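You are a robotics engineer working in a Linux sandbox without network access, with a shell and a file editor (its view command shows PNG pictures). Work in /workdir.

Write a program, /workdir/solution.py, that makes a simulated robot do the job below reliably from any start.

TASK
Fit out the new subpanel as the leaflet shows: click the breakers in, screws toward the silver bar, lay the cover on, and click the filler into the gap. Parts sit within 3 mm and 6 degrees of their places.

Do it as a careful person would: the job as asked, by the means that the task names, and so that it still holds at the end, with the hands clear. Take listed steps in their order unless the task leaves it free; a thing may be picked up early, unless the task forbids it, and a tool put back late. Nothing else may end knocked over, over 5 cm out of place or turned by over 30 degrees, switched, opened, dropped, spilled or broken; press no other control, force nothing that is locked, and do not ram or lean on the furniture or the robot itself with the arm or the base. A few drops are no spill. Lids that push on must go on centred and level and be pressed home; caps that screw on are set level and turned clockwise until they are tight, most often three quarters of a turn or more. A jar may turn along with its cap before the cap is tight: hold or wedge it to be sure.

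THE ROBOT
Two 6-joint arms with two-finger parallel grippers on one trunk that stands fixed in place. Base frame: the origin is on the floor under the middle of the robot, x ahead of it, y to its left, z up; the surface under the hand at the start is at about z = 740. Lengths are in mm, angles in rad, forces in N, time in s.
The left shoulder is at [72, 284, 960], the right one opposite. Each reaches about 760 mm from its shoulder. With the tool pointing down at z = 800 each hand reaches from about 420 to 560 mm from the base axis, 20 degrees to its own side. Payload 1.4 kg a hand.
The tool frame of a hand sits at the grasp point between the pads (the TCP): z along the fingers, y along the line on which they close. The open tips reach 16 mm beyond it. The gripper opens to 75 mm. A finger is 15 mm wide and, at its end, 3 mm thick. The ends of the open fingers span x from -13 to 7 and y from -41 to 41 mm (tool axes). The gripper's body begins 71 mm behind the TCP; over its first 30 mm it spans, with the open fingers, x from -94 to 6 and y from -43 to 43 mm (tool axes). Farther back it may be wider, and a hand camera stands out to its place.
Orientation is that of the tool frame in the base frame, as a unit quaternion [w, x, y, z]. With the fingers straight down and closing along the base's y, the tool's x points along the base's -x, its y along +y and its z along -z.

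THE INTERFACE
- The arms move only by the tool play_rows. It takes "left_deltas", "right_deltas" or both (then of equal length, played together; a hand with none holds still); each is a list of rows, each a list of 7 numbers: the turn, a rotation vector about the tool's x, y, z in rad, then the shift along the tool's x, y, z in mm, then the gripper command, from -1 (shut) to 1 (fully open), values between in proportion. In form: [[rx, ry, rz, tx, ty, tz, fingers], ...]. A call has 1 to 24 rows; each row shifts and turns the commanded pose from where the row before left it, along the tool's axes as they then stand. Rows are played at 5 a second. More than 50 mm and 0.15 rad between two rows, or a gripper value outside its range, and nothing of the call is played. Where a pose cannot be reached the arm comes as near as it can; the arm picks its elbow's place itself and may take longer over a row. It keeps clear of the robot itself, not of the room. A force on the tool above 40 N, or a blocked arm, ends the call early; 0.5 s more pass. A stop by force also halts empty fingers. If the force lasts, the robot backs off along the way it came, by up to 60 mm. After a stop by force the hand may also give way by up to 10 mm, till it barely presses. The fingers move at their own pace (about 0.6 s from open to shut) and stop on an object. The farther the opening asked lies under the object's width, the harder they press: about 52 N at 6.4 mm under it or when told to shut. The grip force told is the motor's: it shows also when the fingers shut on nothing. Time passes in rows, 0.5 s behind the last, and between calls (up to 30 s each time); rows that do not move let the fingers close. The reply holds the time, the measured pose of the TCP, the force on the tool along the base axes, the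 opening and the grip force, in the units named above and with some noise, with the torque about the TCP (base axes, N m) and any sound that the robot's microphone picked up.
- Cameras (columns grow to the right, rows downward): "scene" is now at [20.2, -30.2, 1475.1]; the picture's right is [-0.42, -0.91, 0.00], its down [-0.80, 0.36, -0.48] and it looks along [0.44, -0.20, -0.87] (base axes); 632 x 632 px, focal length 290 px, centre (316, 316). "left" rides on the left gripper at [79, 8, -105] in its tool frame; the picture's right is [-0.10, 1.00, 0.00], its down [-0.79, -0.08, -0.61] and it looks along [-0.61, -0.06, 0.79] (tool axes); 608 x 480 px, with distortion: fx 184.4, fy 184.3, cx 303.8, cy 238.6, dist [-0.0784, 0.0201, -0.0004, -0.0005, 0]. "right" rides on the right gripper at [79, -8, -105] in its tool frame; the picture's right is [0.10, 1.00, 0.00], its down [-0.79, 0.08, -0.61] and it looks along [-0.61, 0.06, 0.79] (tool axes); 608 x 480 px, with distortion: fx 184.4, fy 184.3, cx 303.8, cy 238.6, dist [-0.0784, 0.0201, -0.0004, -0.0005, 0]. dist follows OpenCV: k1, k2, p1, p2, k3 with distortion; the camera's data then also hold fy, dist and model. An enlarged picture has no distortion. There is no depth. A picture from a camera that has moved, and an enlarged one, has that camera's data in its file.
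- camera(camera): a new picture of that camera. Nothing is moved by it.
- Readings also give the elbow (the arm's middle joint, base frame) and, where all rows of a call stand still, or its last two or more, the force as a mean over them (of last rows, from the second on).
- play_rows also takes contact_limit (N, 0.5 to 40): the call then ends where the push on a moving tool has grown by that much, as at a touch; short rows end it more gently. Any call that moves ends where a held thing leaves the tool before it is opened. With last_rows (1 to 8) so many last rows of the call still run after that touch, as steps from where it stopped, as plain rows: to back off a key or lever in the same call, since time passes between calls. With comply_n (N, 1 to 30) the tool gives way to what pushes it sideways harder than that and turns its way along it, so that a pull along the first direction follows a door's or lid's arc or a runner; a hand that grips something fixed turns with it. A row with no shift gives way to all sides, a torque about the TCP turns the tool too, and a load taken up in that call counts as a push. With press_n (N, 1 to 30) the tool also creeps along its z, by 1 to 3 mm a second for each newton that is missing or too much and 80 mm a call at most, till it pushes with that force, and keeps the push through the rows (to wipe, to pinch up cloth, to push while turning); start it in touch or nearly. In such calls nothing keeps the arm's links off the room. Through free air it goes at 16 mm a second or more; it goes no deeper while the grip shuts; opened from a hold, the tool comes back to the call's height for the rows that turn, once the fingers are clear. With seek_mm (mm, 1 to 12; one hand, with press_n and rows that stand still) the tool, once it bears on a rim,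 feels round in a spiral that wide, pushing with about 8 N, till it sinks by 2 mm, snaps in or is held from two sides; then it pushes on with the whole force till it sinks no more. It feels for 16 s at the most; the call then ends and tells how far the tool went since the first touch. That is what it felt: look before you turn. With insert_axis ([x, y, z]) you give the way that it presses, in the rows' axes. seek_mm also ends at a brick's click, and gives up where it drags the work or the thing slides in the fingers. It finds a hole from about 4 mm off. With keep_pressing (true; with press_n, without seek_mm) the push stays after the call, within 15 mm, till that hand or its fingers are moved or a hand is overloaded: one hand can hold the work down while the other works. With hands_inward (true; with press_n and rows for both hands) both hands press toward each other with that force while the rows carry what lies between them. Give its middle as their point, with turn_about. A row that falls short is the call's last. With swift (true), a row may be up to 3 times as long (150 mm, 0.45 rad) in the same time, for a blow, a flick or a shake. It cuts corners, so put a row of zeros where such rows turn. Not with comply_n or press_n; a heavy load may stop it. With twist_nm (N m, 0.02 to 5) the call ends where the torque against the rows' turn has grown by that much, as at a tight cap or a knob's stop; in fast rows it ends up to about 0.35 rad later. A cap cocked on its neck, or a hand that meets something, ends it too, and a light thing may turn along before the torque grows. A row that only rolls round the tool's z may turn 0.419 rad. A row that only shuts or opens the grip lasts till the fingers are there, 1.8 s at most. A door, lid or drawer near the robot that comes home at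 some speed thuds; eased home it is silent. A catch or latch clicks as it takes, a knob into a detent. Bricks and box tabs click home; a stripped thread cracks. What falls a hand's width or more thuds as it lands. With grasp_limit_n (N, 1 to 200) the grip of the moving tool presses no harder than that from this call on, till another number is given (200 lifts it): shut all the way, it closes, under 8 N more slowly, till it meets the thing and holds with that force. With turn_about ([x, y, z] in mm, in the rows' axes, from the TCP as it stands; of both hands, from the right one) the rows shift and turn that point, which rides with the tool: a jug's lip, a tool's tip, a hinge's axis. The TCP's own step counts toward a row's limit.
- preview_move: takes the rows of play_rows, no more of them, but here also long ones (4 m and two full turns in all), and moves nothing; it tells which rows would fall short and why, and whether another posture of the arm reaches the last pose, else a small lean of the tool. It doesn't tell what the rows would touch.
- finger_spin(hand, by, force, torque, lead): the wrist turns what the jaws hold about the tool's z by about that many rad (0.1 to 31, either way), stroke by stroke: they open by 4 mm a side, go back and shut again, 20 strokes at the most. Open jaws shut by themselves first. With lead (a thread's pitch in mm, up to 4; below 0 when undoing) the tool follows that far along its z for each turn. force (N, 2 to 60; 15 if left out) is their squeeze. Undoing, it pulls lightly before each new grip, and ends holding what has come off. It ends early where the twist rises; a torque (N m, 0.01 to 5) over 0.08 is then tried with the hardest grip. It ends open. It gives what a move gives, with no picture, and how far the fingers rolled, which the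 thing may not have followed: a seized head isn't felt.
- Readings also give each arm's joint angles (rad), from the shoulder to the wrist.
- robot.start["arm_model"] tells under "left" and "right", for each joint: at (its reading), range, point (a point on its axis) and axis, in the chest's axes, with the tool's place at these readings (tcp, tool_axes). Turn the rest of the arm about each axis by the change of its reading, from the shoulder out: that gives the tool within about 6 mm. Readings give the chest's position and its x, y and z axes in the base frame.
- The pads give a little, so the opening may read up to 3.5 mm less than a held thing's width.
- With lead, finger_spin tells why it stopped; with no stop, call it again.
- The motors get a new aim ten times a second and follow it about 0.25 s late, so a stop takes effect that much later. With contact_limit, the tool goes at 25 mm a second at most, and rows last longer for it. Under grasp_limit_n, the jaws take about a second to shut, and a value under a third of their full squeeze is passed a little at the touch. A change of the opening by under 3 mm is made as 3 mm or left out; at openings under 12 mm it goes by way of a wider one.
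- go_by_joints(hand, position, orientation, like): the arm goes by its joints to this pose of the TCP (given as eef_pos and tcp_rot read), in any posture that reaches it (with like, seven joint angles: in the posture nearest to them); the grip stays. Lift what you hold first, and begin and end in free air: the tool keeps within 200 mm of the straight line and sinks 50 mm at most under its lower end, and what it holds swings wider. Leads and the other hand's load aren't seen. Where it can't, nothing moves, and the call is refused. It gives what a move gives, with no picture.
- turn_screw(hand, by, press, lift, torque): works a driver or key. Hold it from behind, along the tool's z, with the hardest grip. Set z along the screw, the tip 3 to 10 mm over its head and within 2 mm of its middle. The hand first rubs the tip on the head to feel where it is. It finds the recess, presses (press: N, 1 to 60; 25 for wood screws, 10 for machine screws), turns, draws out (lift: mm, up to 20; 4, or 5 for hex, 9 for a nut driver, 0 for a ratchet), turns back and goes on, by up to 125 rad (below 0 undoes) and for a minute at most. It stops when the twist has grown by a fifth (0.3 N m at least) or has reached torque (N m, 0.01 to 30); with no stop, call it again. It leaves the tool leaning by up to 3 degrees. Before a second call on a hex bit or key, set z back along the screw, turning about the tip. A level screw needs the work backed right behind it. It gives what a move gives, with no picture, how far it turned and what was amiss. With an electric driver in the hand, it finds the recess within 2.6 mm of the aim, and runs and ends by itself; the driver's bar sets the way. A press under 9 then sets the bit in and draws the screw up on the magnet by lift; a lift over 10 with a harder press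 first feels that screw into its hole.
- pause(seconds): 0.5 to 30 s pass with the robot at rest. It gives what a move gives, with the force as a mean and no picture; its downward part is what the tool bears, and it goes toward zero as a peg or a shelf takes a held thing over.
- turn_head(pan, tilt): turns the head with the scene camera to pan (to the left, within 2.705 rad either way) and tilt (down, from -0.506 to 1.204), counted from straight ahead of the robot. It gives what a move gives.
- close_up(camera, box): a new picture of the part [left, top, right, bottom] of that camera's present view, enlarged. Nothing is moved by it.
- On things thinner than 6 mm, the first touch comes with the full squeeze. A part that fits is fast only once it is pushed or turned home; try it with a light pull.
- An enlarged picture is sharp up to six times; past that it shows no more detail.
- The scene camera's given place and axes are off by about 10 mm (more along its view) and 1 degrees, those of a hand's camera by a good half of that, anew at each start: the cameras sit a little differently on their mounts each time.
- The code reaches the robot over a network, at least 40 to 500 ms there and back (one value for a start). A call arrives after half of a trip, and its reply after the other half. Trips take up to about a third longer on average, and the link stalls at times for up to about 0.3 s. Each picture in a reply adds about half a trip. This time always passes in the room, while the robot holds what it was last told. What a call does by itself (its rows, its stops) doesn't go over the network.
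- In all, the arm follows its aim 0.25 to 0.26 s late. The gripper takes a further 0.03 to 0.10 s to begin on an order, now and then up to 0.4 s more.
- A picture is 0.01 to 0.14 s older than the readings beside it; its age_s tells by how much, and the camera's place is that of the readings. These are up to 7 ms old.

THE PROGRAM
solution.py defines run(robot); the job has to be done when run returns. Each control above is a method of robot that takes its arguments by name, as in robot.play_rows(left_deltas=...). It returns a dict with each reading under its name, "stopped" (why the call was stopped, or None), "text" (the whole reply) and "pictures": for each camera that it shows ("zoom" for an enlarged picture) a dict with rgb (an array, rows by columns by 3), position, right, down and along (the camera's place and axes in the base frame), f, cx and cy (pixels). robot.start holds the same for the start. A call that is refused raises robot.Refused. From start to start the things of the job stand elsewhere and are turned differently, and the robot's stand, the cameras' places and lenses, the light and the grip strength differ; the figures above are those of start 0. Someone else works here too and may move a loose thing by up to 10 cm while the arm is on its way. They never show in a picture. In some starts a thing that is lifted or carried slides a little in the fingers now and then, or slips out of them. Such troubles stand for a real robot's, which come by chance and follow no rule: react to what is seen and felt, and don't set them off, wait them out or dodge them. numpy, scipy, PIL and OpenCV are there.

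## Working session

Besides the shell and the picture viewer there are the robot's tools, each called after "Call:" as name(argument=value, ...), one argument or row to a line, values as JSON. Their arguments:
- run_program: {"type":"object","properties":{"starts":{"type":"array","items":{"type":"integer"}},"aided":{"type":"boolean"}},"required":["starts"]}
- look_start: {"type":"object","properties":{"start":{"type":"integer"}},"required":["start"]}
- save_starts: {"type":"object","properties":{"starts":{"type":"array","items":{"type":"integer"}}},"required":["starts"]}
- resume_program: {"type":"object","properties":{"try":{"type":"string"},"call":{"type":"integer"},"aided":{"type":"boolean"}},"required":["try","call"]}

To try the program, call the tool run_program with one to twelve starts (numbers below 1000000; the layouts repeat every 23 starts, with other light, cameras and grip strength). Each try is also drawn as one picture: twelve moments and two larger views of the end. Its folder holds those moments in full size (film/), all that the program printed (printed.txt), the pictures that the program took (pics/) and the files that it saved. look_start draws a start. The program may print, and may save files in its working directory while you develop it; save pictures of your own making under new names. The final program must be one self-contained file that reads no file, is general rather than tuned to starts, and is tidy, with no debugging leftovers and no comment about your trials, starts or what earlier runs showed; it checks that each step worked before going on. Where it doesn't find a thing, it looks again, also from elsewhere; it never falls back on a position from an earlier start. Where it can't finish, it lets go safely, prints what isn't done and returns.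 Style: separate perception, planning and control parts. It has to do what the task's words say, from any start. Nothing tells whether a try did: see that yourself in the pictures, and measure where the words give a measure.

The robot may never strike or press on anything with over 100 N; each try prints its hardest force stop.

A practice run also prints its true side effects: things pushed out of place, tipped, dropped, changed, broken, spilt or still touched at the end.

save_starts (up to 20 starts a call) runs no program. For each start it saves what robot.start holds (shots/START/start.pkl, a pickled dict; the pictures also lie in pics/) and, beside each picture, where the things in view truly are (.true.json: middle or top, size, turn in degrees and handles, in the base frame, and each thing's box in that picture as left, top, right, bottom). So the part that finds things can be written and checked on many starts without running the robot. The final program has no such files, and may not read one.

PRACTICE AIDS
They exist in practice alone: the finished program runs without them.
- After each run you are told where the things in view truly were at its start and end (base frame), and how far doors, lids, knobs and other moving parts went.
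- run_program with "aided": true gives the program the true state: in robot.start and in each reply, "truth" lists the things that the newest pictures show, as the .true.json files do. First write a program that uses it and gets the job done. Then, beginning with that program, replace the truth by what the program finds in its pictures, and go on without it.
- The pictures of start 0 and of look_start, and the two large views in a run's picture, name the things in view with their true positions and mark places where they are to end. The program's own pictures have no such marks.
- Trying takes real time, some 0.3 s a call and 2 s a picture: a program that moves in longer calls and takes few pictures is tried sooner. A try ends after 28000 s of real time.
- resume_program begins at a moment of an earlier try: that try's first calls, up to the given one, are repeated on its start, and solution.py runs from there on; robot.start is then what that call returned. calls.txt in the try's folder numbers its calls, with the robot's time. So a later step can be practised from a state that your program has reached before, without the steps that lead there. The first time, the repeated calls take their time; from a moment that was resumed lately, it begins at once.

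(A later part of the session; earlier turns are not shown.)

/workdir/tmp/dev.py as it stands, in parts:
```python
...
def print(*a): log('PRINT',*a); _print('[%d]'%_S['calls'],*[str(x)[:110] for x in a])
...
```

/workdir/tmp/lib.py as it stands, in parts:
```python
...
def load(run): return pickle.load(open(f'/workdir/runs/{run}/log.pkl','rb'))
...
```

```bash
cd /workdir; grep -h "heard" runs/0[12]*/log.txt | sed 's/  */ /g' | cut -c1-120 | head -70; cat src/c_track.py
```

```text
[101 152] ! right None ['heard: snap'] [3.7, -0.6, 16.8] 41.6
[162 234] ! right None ['heard: snap'] [2.6, 0.6, 16.2] 41.3
[222 317] ! right None ['heard: snap'] [0.4, -0.2, 18.9] 41.3
[313 450] ! right None ['heard: snap'] [0.6, 0.2, 18.5] 41.3
[381 555] ! right None ['heard: snap'] [0.1, -0.4, 15.6] 41.3
[466 676] ! right None ['heard: snap'] [-2.3, -0.2, 19.8] 40.9
[241 330] ! left None ['heard: snap'] [-1.6, 9.6, 16.4] 41.7
[408 552] ! right None ['heard: snap'] [-3.7, -4.3, 11.8] 41.4
[520 700] ! right None ['heard: pop'] [-2.0, -10.9, 13.0] 41.2
[522 705] ! right None ['heard: snap'] [-0.9, -0.4, -3.0] 41.2
[303 392] ! right None ['heard: snap'] [-0.9, -2.7, 19.5] 41.2
[306 396] ! right None ['heard: pop'] [-0.5, -0.6, 3.9] 58.3
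[307 397] ! right None ['heard: snap'] [8.6, 4.9, -2.1] 58.3
[381 480] ! right None ['heard: snap'] [1.3, -0.4, 17.9] 41.2
[385 485] ! right None ['heard: pop'] [4.0, 2.5, -1.2] 58.0
[386 490] ! right None ['heard: snap'] [4.2, 0.0, 0.2] 68.1
[493 621] ! right None ['heard: snap'] [-2.4, -0.5, 21.0] 41.4
# ======================================================================================
# Perception: pictures, shapes and the fitting of a shape's edges to a picture
# ======================================================================================

EDGE_WORTH = 0.15


class View:
    """A picture and the camera that took it."""

    def __init__(self, picture, T=None):
        self.rgb = picture["rgb"]
        self.height, self.width = self.rgb.shape[:2]
        self.f = np.array([picture["f"], picture.get("fy", picture["f"])], float)
        self.centre = np.array([picture["cx"], picture["cy"]], float) - 0.5
        self.dist = np.array(picture.get("dist", np.zeros(5)), float)
        u, _, vt = np.linalg.svd(np.stack([picture[k] for k in ("right", "down", "along")], 1))
        self.told = pose(u @ vt, picture["position"])
        self.T = self.told if T is None else T
        self.tone = cv2.GaussianBlur(np.log(self.rgb.astype(np.float32) + 24), (0, 0), 0.7)

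    def pixels(self, local):
        """Pixels of points given in the camera's own frame."""
        xy = local[..., :2] / np.maximum(local[..., 2:], 1e-3)
        if self.dist.any():
            k1, k2, p1, p2, _ = self.dist
            x, y = xy[..., 0], xy[..., 1]
            r2 = x * x + y * y
            scale = 1 + k1 * r2 + k2 * r2 * r2
            xy = np.stack([x * scale + 2 * p1 * x * y + p2 * (r2 + 2 * x * x),
                           y * scale + p1 * (r2 + 2 * y * y) + 2 * p2 * x * y], -1)
        return xy * self.f + self.centre

    def project(self, points):
        return self.pixels(apply(inv(self.T), points))

    def inside(self, pixels, margin=2):
        return ((pixels >= margin) & (pixels <= np.array([self.width, self.height]) - 1 - margin)).all(-1)

    def on_plane(self, pixels, height):
        """Where the rays through undistorted pixels meet a level plane."""
        xy = (np.asarray(pixels, float) - self.centre) / self.f
        rays = np.concatenate([xy, np.ones_like(xy[..., :1])], -1) @ self.T[:3, :3].T
        return self.T[:3, 3] + rays * (height - self.T[2, 3]) / rays[..., 2:]

    def sample(self, image, pixels):
        flat = np.asarray(pixels, np.float32).reshape(-1, 2)
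        rows = -(-len(flat) // 1024)
        grid = np.resize(flat, (max(rows, 1), 1024, 2))
        values = cv2.remap(image, grid, None, cv2.INTER_LINEAR, borderMode=cv2.BORDER_REPLICATE)
        values = values.reshape(grid.shape[0] * 1024, -1)[:len(flat)]
        return values.reshape(np.shape(pixels)[:-1] + image.shape[2:])


class Block:
    """A box with edges bevelled along x, y, z. Trust weighs its edges in a fit; at 0 it only hides."""

    def __init__(self, x, y, z, bevel=0.0, trust=1.0, frame=None):
        self.low, self.high = np.array([x, y, z], float).T
        self.bevel, self.trust = np.broadcast_to(bevel, 3), trust
        self.frame = np.eye(4) if frame is None else frame
        self.middle = apply(self.frame, (self.low + self.high) / 2)
        self.half = (self.high - self.low) / 2
        self.axes = self.frame[:3, :3]

    def moved(self, T):
        return Block(*np.stack([self.low, self.high], 1), self.bevel, self.trust, T @ self.frame)

    def depth(self, points):
        """Signed distance of points from the box."""
        d = np.abs((points - self.middle) @ self.axes) - self.half
        return np.linalg.norm(np.maximum(d, 0), axis=-1) + np.minimum(d.max(-1), 0)

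    def planes(self):
        normals = np.concatenate([self.axes.T, -self.axes.T])
        return np.column_stack([normals, normals @ self.middle + np.tile(self.half, 2)])

    def corners(self):
        signs = np.array([[a, b, c] for a in (-1, 1) for b in (-1, 1) for c in (-1, 1)])
        return self.middle + (signs * self.half) @ self.axes.T

    def skin(self, step, inset):
        """Points spread over the faces, and the normal at each."""
        points, normals = [], []
        for k, sign in itertools.product(range(3), (1, -1)):
            lines = [np.linspace(inset - h, h - inset, 2 + int(2 * h / step)) for h in self.half]
            lines[k] = [sign * self.half[k]]
            points.append(np.stack(np.meshgrid(*lines), -1).reshape(-1, 3) @ self.axes.T + self.middle)
            normals.append(np.tile(sign * self.axes[:, k], (len(points[-1]), 1)))
        return np.concatenate(points), np.concatenate(normals)


def patch(x, y, z, tint=(0, 0, 0), trust=1.0, side=1):
    """The outline of a flat mark; the one of x, y, z that is a single number names its plane.

    The tint tells in which colours the mark outshines its ground, where that is known.
    """
    spans = [np.broadcast_to(np.array(v, float), 2) for v in (x, y, z)]
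    flat = int(np.argmin([abs(s[1] - s[0]) for s in spans]))
    a, b = [(flat + 1) % 3, (flat + 2) % 3][::side]
    corners = np.zeros((4, 3))
    corners[:, flat] = spans[flat][0]
    corners[:, a], corners[:, b] = spans[a][[0, 1, 1, 0]], spans[b][[0, 0, 1, 1]]
    return [(corners[k], corners[(k + 1) % 4], side * np.eye(3)[flat], trust, unit(tint)) for k in range(4)]


class Shape:
    """A rigid thing made of blocks and marks, with points spread along its edges."""

    def __init__(self, blocks, marks=(), spacing=4.0):
        self.blocks, self.marks, self.spacing = blocks, list(marks), spacing
        self.solids = np.array([b.planes() for b in blocks])
        self.corners = np.concatenate([b.corners() for b in blocks])
        self.middle = (self.corners.min(0) + self.corners.max(0)) / 2
        rows = []
        for block in blocks:
            if block.trust:
                rows += [row + (np.zeros(3),) for row in self.block_edges(block)]
        for start, end, normal, trust, tint in marks:
            rows += [(p, unit(end - start), normal, normal, 0, trust, tint) for p in self.spread(start, end)]
        self.points, self.tangents, self.face_a, self.face_b, self.bevel, self.trust, self.tints = (
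            np.array(column, float) for column in zip(*rows))

    def joined(self, other, T):
        """This shape with another fixed to it at pose T."""
        marks = [(*apply(T, [a, b]), T[:3, :3] @ normal, *rest) for a, b, normal, *rest in other.marks]
        return Shape(self.blocks + [b.moved(T) for b in other.blocks], self.marks + marks, self.spacing)

    def spread(self, start, end):
        count = max(1, round(np.linalg.norm(end - start) / self.spacing))
        return start + np.outer((np.arange(count) + 0.5) / count, end - start)

    def depth(self, points):
        return np.min([b.depth(points) for b in self.blocks], 0)

    def block_edges(self, block):
        rows = []
        for k in range(3):
            i, j = (k + 1) % 3, (k + 2) % 3
            along = block.axes[:, k]
            if block.half[k] < 2:
                continue
            for a in (block.axes[:, i], -block.axes[:, i]):
                for b in (block.axes[:, j], -block.axes[:, j]):
                    middle = block.middle + a * block.half[i] + b * block.half[j]
                    points = self.spread(middle - along * block.half[k], middle + along * block.half[k])
                    beside_a, beside_b, beyond = (self.depth(points + 0.2 * d) < 0 for d in (a - b, b - a, a + b))
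                    for p, sa, sb, sc in zip(points, beside_a, beside_b, beyond):
                        if not (sa or sb or sc):
                            rows.append((p, along, a, b, block.bevel[k], block.trust))
                        elif sc and sa != sb:
                            face = a if sb else b
                            rows.append((p + 0.05 * (face - (b if sb else a)), along, face, face, 0, 0.3 * block.trust))
        return rows

    def edges_seen(self, eye, solids=None):
        """Indices, places and weights of the edge points that an eye in the shape's frame sees."""
        toward = unit(eye - self.points)
        a, b = np.sum(toward * self.face_a, 1), np.sum(toward * self.face_b, 1)
        front = np.maximum(a, b) > 0.03
        both = np.minimum(a, b) > 0.03
        share = np.where(both, 0.5, ((a > b) == (a + b > 0)).astype(float))[:, None]
        points = self.points - self.bevel[:, None] * (share * self.face_a + (1 - share) * self.face_b)
        index = np.flatnonzero(front)
        starts = (self.points + 0.15 * (self.face_a + self.face_b))[index]
        hidden = blocked(starts, eye, self.solids)
        if solids is not None and len(solids):
            hidden |= blocked(starts, eye, solids)
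        index = index[~hidden]
        weights = self.trust * np.where(both & (self.bevel > 0), 0.5, 1.0)
        return index, points[index], weights[index]


def moved_solids(solids, T, grow=0.0):
    normals = solids[..., :3] @ T[:3, :3].T
    return np.concatenate([normals, (solids[..., 3] + normals @ T[:3, 3] + grow)[..., None]], -1)


def blocked(points, eye, solids):
    """Whether the line from each point to the eye runs through one of the convex solids."""
    normals, offsets = solids[..., :3].astype(np.float32), solids[..., 3].astype(np.float32)
    out_start = np.einsum("skd,pd->psk", normals, points.astype(np.float32), optimize=True) - offsets
    out_eye = normals @ eye.astype(np.float32) - offsets
    change = out_start - out_eye
    t = out_start / np.where(np.abs(change) < 1e-6, 1e-6, change)
    enter = np.where(change > -1e-6, t, 0).max(-1)
    leave = np.where(change <= -1e-6, t, 1).min(-1)
    return (np.maximum(enter, 0) < np.minimum(leave, 1)).any(-1)


def saturate(contrast):
    return contrast ** 2 / (contrast ** 2 + 0.14 ** 2)


class Edges:
    """The visible edge points of a shape at one pose, and the picture's edges across each."""

    def __init__(self, view, shape, T, reach, solids=None):
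        self.view = view
        to_shape = inv(T)
        others = None if solids is None or not len(solids) else moved_solids(solids, to_shape)
        index, points, weights = shape.edges_seen(apply(to_shape, view.T[:3, 3]), others)
        local = inv(view.T) @ T
        here = apply(local, points)
        pixels = view.pixels(here)
        along = view.pixels(apply(local, points + 0.5 * shape.tangents[index])) - pixels
        length = 2 * shape.spacing * np.linalg.norm(along, axis=1)
        keep = (here[:, 2] > 25) & view.inside(pixels) & (length > 0.8)
        self.tints, self.points, self.pixels = shape.tints[index[keep]], points[keep], pixels[keep]
        self.weights = weights[keep] * np.minimum(length[keep] / 4, 1)
        self.along, self.length = unit(along[keep]), length[keep]
        self.across = self.along[:, ::-1] * [-1, 1]
        self.reach = reach

    def search(self, choices=4):
        """Offsets (px) and strengths (0 to 1) of the strongest edges across each point."""
        steps = np.arange(-self.reach - 2, self.reach + 3, dtype=float)
        spread = np.linspace(-0.5, 0.5, 5) * np.clip(self.length, 3, 12)[:, None]
        grid = (self.pixels[:, None, None] + steps[:, None, None] * self.across[:, None, None]
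                + spread[:, None, :, None] * self.along[:, None, None])
        profile = np.sort(self.view.sample(self.view.tone, grid), 2)[:, :, 1:-1].mean(2)
        slope = self.contrast(profile[:, :-2] - profile[:, 2:])
        left, middle, right = slope[:, :-2], slope[:, 1:-1], slope[:, 2:]
        peaks = np.where((middle > left) & (middle >= right), middle, 0)
        shift = 0.5 * (left - right) / np.minimum(left - 2 * middle + right, -1e-6)
        best = np.argsort(-peaks, 1)[:, :choices]
        offsets = np.take_along_axis(steps[2:-2] + np.clip(shift, -0.5, 0.5), best, 1)
        peaks = np.take_along_axis(peaks, best, 1)
        return offsets, saturate(peaks)

    def contrast(self, steps):
        """How much each point's steps in tone look like the edge expected there."""
        tinted = np.maximum(np.einsum("psc,pc->ps", steps, self.tints), 0)
        return np.where(self.tints.any(1)[:, None], tinted, np.linalg.norm(steps, axis=-1))

    def ratings(self, poses):
        """The share of these points that lie on an edge of the picture, for each of some poses nearby."""
        pixels = np.stack([self.view.project(apply(T, self.points)) for T in poses], 1)
        side = lambda k: self.view.sample(self.view.tone, pixels + k * self.across[:, None])
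        strength = saturate(self.contrast(side(-1) - side(1))) * self.view.inside(pixels)
        return self.weights @ strength / max(self.weights.sum(), 1e-9)

    def offsets(self, T):
        return np.sum((self.view.project(apply(T, self.points)) - self.pixels) * self.across, 1)


class Fit:
    """A fitted pose, with the share of the shape's edges found: in all, and in the worst direction."""

    def __init__(self, T, step, information, score=0.0, least=0.0):
        self.T, self.step, self.information, self.score, self.least = T, step, information, score, least
        self.merit = score - 0.004 * step @ step


def fit_shape(view, shape, T, freedom, reaches=(12, 5, 3), solids=None, pivot=None, prior=None):
    """Refine a pose. The rows of freedom are the allowed shifts and turns, each one spread long."""
    prior = T if prior is None else prior
    pivot = apply(prior, shape.middle) if pivot is None else pivot
    place = lambda x: nudged(prior, x @ freedom, pivot)
    x = np.linalg.lstsq(freedom.T, twist_between(prior, T, pivot), rcond=None)[0]
    identity = np.eye(len(x))
    for reach in reaches:
        edges = Edges(view, shape, place(x), reach, solids)
        if edges.weights.sum() < 4:
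            return Fit(prior, 0 * x, identity)
        found, strength = edges.search()
        J = np.stack([edges.offsets(place(x + 1e-2 * e)) / 1e-2 for e in identity], 1)
        weights = edges.weights * EDGE_WORTH
        start = x.copy()
        for width in np.geomspace(0.55 * reach, max(0.2 * reach, 0.7), 7):
            miss = found - (J @ (x - start))[:, None]
            belief = strength * np.exp(-0.5 * (miss / width) ** 2)
            share = belief / (belief.sum(1, keepdims=True) + 0.15) * weights[:, None] / min(width, 2) ** 2
            information = (J.T * share.sum(1)) @ J + identity
            x = x + np.linalg.solve(information, J.T @ (share * miss).sum(1) - x)
    miss = found - (J @ (x - start))[:, None]
    support = (strength * np.exp(-0.5 * (miss / 1.3) ** 2)).max(1) * edges.weights
    met, sought = ((edges.across.T * w) @ edges.across for w in (support, edges.weights))
    least = np.linalg.eigvals(np.linalg.solve(sought + np.eye(2), met)).real.min()
    return Fit(place(x), x, information, support.sum() / edges.weights.sum(), least)


def freedom(shift=(0, 0, 0), turn=(0, 0, 0), axes=np.eye(3)):
    """Allowed shifts (mm) along and turns (degrees) about the columns of axes."""
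    shift, turn = np.broadcast_to(shift, 3), np.radians(np.broadcast_to(turn, 3))
    rows = [np.r_[s * a, 0, 0, 0] for s, a in zip(shift, axes.T) if s]
    return np.array(rows + [np.r_[0, 0, 0, t * a] for t, a in zip(turn, axes.T) if t])


class EdgeMaps:
    """A shrunk picture's edges sorted by direction, to try many poses of a shape quickly."""

    BINS = 12

    def __init__(self, view, shrink):
        self.view, self.shrink = view, shrink
        small = cv2.GaussianBlur(view.tone, (0, 0), 0.35 * shrink)[::shrink, ::shrink]
        dx, dy = cv2.Sobel(small, -1, 1, 0) / 4, cv2.Sobel(small, -1, 0, 1) / 4
        xx, yy, xy = (dx * dx).sum(2), (dy * dy).sum(2), (dx * dy).sum(2)
        power = np.hypot(xx - yy, 2 * xy)
        direction = np.arctan2(2 * xy, xx - yy)
        strength = power / (power + 0.2 ** 2)
        self.maps = np.array([
            cv2.GaussianBlur(strength * np.maximum(np.cos(direction - 2 * np.pi * k / self.BINS), 0) ** 3,
                             (0, 0), 0.8) for k in range(self.BINS)], np.float32)

    def erase(self, points):
        """Leave out the edges within the outline of some points."""
        mask = np.zeros(self.maps.shape[1:], np.uint8)
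        outline = cv2.convexHull(np.round(self.view.project(points) / self.shrink).astype(np.int32))
        self.maps[:, cv2.fillConvexPoly(mask, outline, 1) > 0] = 0

    def best_shifts(self, shape, poses, span, solids=None, normal=None):
        """Each pose, slid by up to span pixels to where it fits best, with its score; best first."""
        view, n = self.view, int(np.ceil(span / self.shrink))
        padded = np.pad(self.maps, ((0, 0), (n, n + 1), (n, n + 1)))
        windows = np.lib.stride_tricks.sliding_window_view(padded, (2 * n + 1, 2 * n + 1), (1, 2))
        results = []
        for T in poses:
            edges = Edges(view, shape, T, 0, solids)
            if edges.weights.sum() < 4:
                continue
            every = slice(None, None, 1 + len(edges.points) // 300)
            column, row = np.round(edges.pixels[every] / self.shrink).astype(int).T
            angle = np.arctan2(edges.across[every, 1], edges.across[every, 0])
            bins = np.round(angle / np.pi * self.BINS).astype(int) % self.BINS
            weights = edges.weights[every].astype(np.float32)
            scores = np.tensordot(weights / weights.sum(), windows[bins, row, column], 1)
            dv, du = np.unravel_index(scores.argmax(), scores.shape)
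            middle = apply(T, edges.points.mean(0))
            plane = view.T[:3, 2] if normal is None else normal
            sideways = np.linalg.svd(plane[None])[2][1:]
            per_mm = view.project(middle + sideways) - view.project(middle)
            step = np.linalg.solve(per_mm.T, (np.array([du, dv]) - n) * self.shrink) @ sideways
            results.append((float(scores.max()), shifted(T, step)))
        return sorted(results, key=lambda r: -r[0])
```

```bash
cd /workdir; cat > solution.py <<'E'
import numpy as np
def run(robot):
    def tr(tag,r):
        t=robot.camera(camera='right')['truth']
        h=[l for l in r.get('text','').split('\n') if l.startswith('heard')]
        out=[]
        for x in t:
            if ('panel' in x['name'] and 'cover' not in x['name']) or ('breaker' in x['name'] and x.get('middle',x.get('top'))[2]>785):
                out.append({k:v for k,v in x.items() if k not in('box','size')})
        print(tag,h,r['right_force'],r['right_finger_gap'],r['right_eef_pos'],out if tag=='start' else [list(o.values())[1:] for o in out])
    tr('start',robot.start)
    for o in (44,47,52,58):
        tr('open%d'%o,robot.play_rows(right_deltas=[[0]*6+[2*o/75-1]]*3))
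    for k in range(4):
        tr('back',robot.play_rows(right_deltas=[[0,0,0,0,0,-9,2*58/75-1]]))
E
```

```text
(no output)
```

Call:
resume_program(
  try="022_start1",
  call=305,
  aided=true,
)

```text
start 1: the program crashed; ended at 394 s after 1 calls; force stops 0; side effects: sp socket4 is still touched; picture: runs/023_start1/film.png
truly, at the start (base frame, mm): new subpanel middle [586.0, -29.0, 774.0], turned 82.0 degrees; subpanel cover middle [743.0, 353.0, 750.0], turned -62.0 degrees; double breaker middle [358.0, 256.0, 765.0], turned -146.0 degrees; twenty amp breaker middle [486.0, 331.0, 752.0], turned 6.0 degrees; fifteen amp breaker middle [595.0, -497.0, 752.0], turned -126.0 degrees; ground fault breaker middle [414.0, 144.0, 752.0], turned -69.0 degrees; twenty amp breaker middle [378.0, 43.0, 752.0], turned 12.0 degrees; fifteen amp breaker middle [382.0, -92.0, 752.0], turned -11.0 degrees; fifteen amp breaker middle [456.0, -258.0, 752.0], turned 47.0 degrees; twenty amp breaker middle [405.0, -441.0, 752.0], turned 7.0 degrees; filler plate middle [557.0, -359.0, 750.0], turned 75.0 degrees
truly, at the end (base frame, mm): new subpanel middle [538.0, -8.0, 774.0], turned 82.0 degrees; subpanel cover middle [743.0, 353.0, 750.0], turned -62.0 degrees; double breaker middle [358.0, 256.0, 765.0], turned -146.0 degrees; twenty amp breaker middle [486.0, 331.0, 752.0], turned 6.0 degrees; fifteen amp breaker middle [595.0, -497.0, 752.0], turned -126.0 degrees; twenty amp breaker middle [539.0, 107.0, 794.0], turned 83.0 degrees; fifteen amp breaker middle [261.0, -165.0, 752.0], turned -132.0 degrees; twenty amp breaker middle [405.0, -441.0, 752.0], turned 7.0 degrees; leaflet middle [844.0, -103.0, 873.0], turned -85.0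 degrees
Traceback (most recent call last):
  File "solution.py", line 11, in run
    tr('start',robot.start)
    ~~^^^^^^^^^^^^^^^^^^^^^
  File "solution.py", line 8, in tr
    if ('panel' in x['name'] and 'cover' not in x['name']) or ('breaker' in x['name'] and x.get('middle',x.get('top'))[2]>785):
                                                                                          ~~~~~~~~~~~~~~~~~~~~~~~~~~~~^^^
TypeError: 'NoneType' object is not subscriptable
```

```bash
cd /workdir; python - <<'E'
import json,glob
f=sorted(glob.glob('shots/1/pics/*scene*.true.json')+glob.glob('shots/1/*scene*.true.json'))[0]
d=json.load(open(f)); print(f); print(json.dumps(d)[:900])
E
sed -i "s/x.get('middle',x.get('top'))\[2\]>785/(x.get('middle') or [0,0,0])[2]>785/" solution.py
```

```text
shots/1/pics/000_scene.true.json
{"time_s": 0.0, "things": [{"name": "new subpanel", "centre": [586.0, -29.0, 774.0], "size": [304.0, 200.0, 69.0], "yaw": 82.0, "tilt": 0, "foot_top_z": [740.0, 809.0], "box": [252, 267, 347, 326]}, {"name": "subpanel cover", "centre": [743.0, 353.0, 750.0], "size": [314.0, 210.0, 21.0], "yaw": -62.0, "tilt": 0, "foot_top_z": [740.0, 761.0], "box": [150, 245, 248, 314]}, {"name": "double breaker", "centre": [358.0, 256.0, 765.0], "size": [50.0, 76.0, 75.0], "yaw": -146.0, "tilt": 90, "foot_top_z": [740.0, 790.0], "box": [195, 348, 227, 379]}, {"name": "twenty amp breaker", "centre": [486.0, 331.0, 752.0], "size": [25.0, 76.0, 75.0], "yaw": 6.0, "tilt": 90, "foot_top_z": [740.0, 765.0], "box": [177, 322, 208, 346]}, {"name": "fifteen amp breaker", "centre": [595.0, -497.0, 752.0], "size": [25.0, 76.0, 75.0], "yaw": -126.0, "tilt": 90, "foot_top_z": [740.0, 765.0], "box": [414, 275, 438, 2
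```

```bash
cd /workdir; cat > solution.py <<'E'
import numpy as np
def run(robot):
    def tr(tag,r):
        t=robot.camera(camera='right')['truth']
        t=t['things'] if isinstance(t,dict) else t
        h=[l for l in r.get('text','').split('\n') if l.startswith('heard')]
        out=[(x['centre'],x['yaw'],x['tilt'],x['foot_top_z']) for x in t if x['name']=='new subpanel' or ('breaker' in x['name'] and x['centre'][2]>785)]
        print(tag,h,r['right_force'],r['right_finger_gap'],r['right_eef_pos'],out)
    tr('start',robot.start)
    for o in (44,47,52,58):
        tr('open%d'%o,robot.play_rows(right_deltas=[[0]*6+[2*o/75-1]]*3))
    for k in range(4):
        tr('back',robot.play_rows(right_deltas=[[0,0,0,0,0,-9,2*58/75-1]]))
E
```

```text
(no output)
```

Call:
resume_program(
  try="022_start1",
  call=305,
  aided=true,
)

```text
start 1: the program ran to its end; ended at 403 s after 17 calls; force stops 0; side effects: none; picture: runs/024_start1/film.png
truly, at the start (base frame, mm): new subpanel middle [586.0, -29.0, 774.0], turned 82.0 degrees; subpanel cover middle [743.0, 353.0, 750.0], turned -62.0 degrees; double breaker middle [358.0, 256.0, 765.0], turned -146.0 degrees; twenty amp breaker middle [486.0, 331.0, 752.0], turned 6.0 degrees; fifteen amp breaker middle [595.0, -497.0, 752.0], turned -126.0 degrees; ground fault breaker middle [414.0, 144.0, 752.0], turned -69.0 degrees; twenty amp breaker middle [378.0, 43.0, 752.0], turned 12.0 degrees; fifteen amp breaker middle [382.0, -92.0, 752.0], turned -11.0 degrees; fifteen amp breaker middle [456.0, -258.0, 752.0], turned 47.0 degrees; twenty amp breaker middle [405.0, -441.0, 752.0], turned 7.0 degrees; filler plate middle [557.0, -359.0, 750.0], turned 75.0 degrees
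truly, at the end (base frame, mm): new subpanel middle [538.0, -8.0, 774.0], turned 82.0 degrees; subpanel cover middle [743.0, 353.0, 750.0], turned -62.0 degrees; double breaker middle [358.0, 256.0, 765.0], turned -146.0 degrees; twenty amp breaker middle [486.0, 331.0, 752.0], turned 6.0 degrees; fifteen amp breaker middle [595.0, -497.0, 752.0], turned -126.0 degrees; ground fault breaker middle [309.0, -306.0, 778.0], turned 101.0 degrees; twenty amp breaker middle [539.0, 107.0, 794.0], turned 83.0 degrees; fifteen amp breaker middle [261.0, -165.0, 752.0], turned -132.0 degrees; fifteen amp breaker middle [456.0, -258.0, 752.0], turned 47.0 degrees; twenty amp breaker middle [405.0, -441.0, 752.0], turned 7.0 degrees; leaflet middle [844.0, -103.0, 873.0], turned -85.0 degrees
start [] [-3.8, -1.8, 2.6] 41.2 [536.8, 102.5, 824.7] [([538.0, -8.0, 774.0], 82.0, 0, [740.0, 809.0]), ([539.0, 107.0, 794.0], 83.0, 0, [756.0, 831.0])]
open44 ['heard: pop'] [-1.1, -1.0, 4.5] 44.2 [535.9, 100.8, 824.0] [([538.0, -8.0, 774.0], 82.0, 0, [740.0, 809.0]), ([539.0, 107.0, 794.0], 83.0, 0, [756.0, 831.0])]
open47 [] [0.9, 0.8, 4.7] 47.2 [535.9, 100.1, 824.2] [([538.0, -8.0, 774.0], 82.0, 0, [740.0, 809.0]), ([539.0, 107.0, 794.0], 83.0, 0, [756.0, 831.0])]
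open52 [] [3.5, 2.4, 4.9] 52.4 [536.5, 100.9, 823.9] [([538.0, -8.0, 774.0], 82.0, 0, [740.0, 809.0]), ([539.0, 107.0, 794.0], 83.0, 0, [756.0, 831.0])]
open58 [] [2.9, 1.2, 5.2] 58.3 [536.3, 100.9, 824.0] [([538.0, -8.0, 774.0], 82.0, 0, [740.0, 809.0]), ([539.0, 107.0, 794.0], 83.0, 0, [756.0, 831.0])]
back [] [6.9, 3.7, 1.9] 58.3 [533.7, 91.9, 826.1] [([538.0, -8.0, 774.0], 82.0, 0, [740.0, 809.0]), ([539.0, 107.0, 794.0], 83.0, 0, [756.0, 831.0])]
back ['heard: snap'] [7.2, 4.4, -3.1] 58.3 [527.1, 79.2, 821.9] [([538.0, -8.0, 774.0], 82.0, 0, [740.0, 809.0]), ([539.0, 107.0, 794.0], 83.0, 0, [756.0, 831.0])]
back [] [5.5, 2.3, -1.6] 58.3 [524.4, 70.4, 825.0] [([538.0, -8.0, 774.0], 82.0, 0, [740.0, 809.0]), ([539.0, 107.0, 794.0], 83.0, 0, [756.0, 831.0])]
back [] [7.0, 3.8, -1.4] 58.3 [524.1, 62.9, 829.8] [([538.0, -8.0, 774.0], 82.0, 0, [740.0, 809.0]), ([539.0, 107.0, 794.0], 83.0, 0, [756.0, 831.0])]
```

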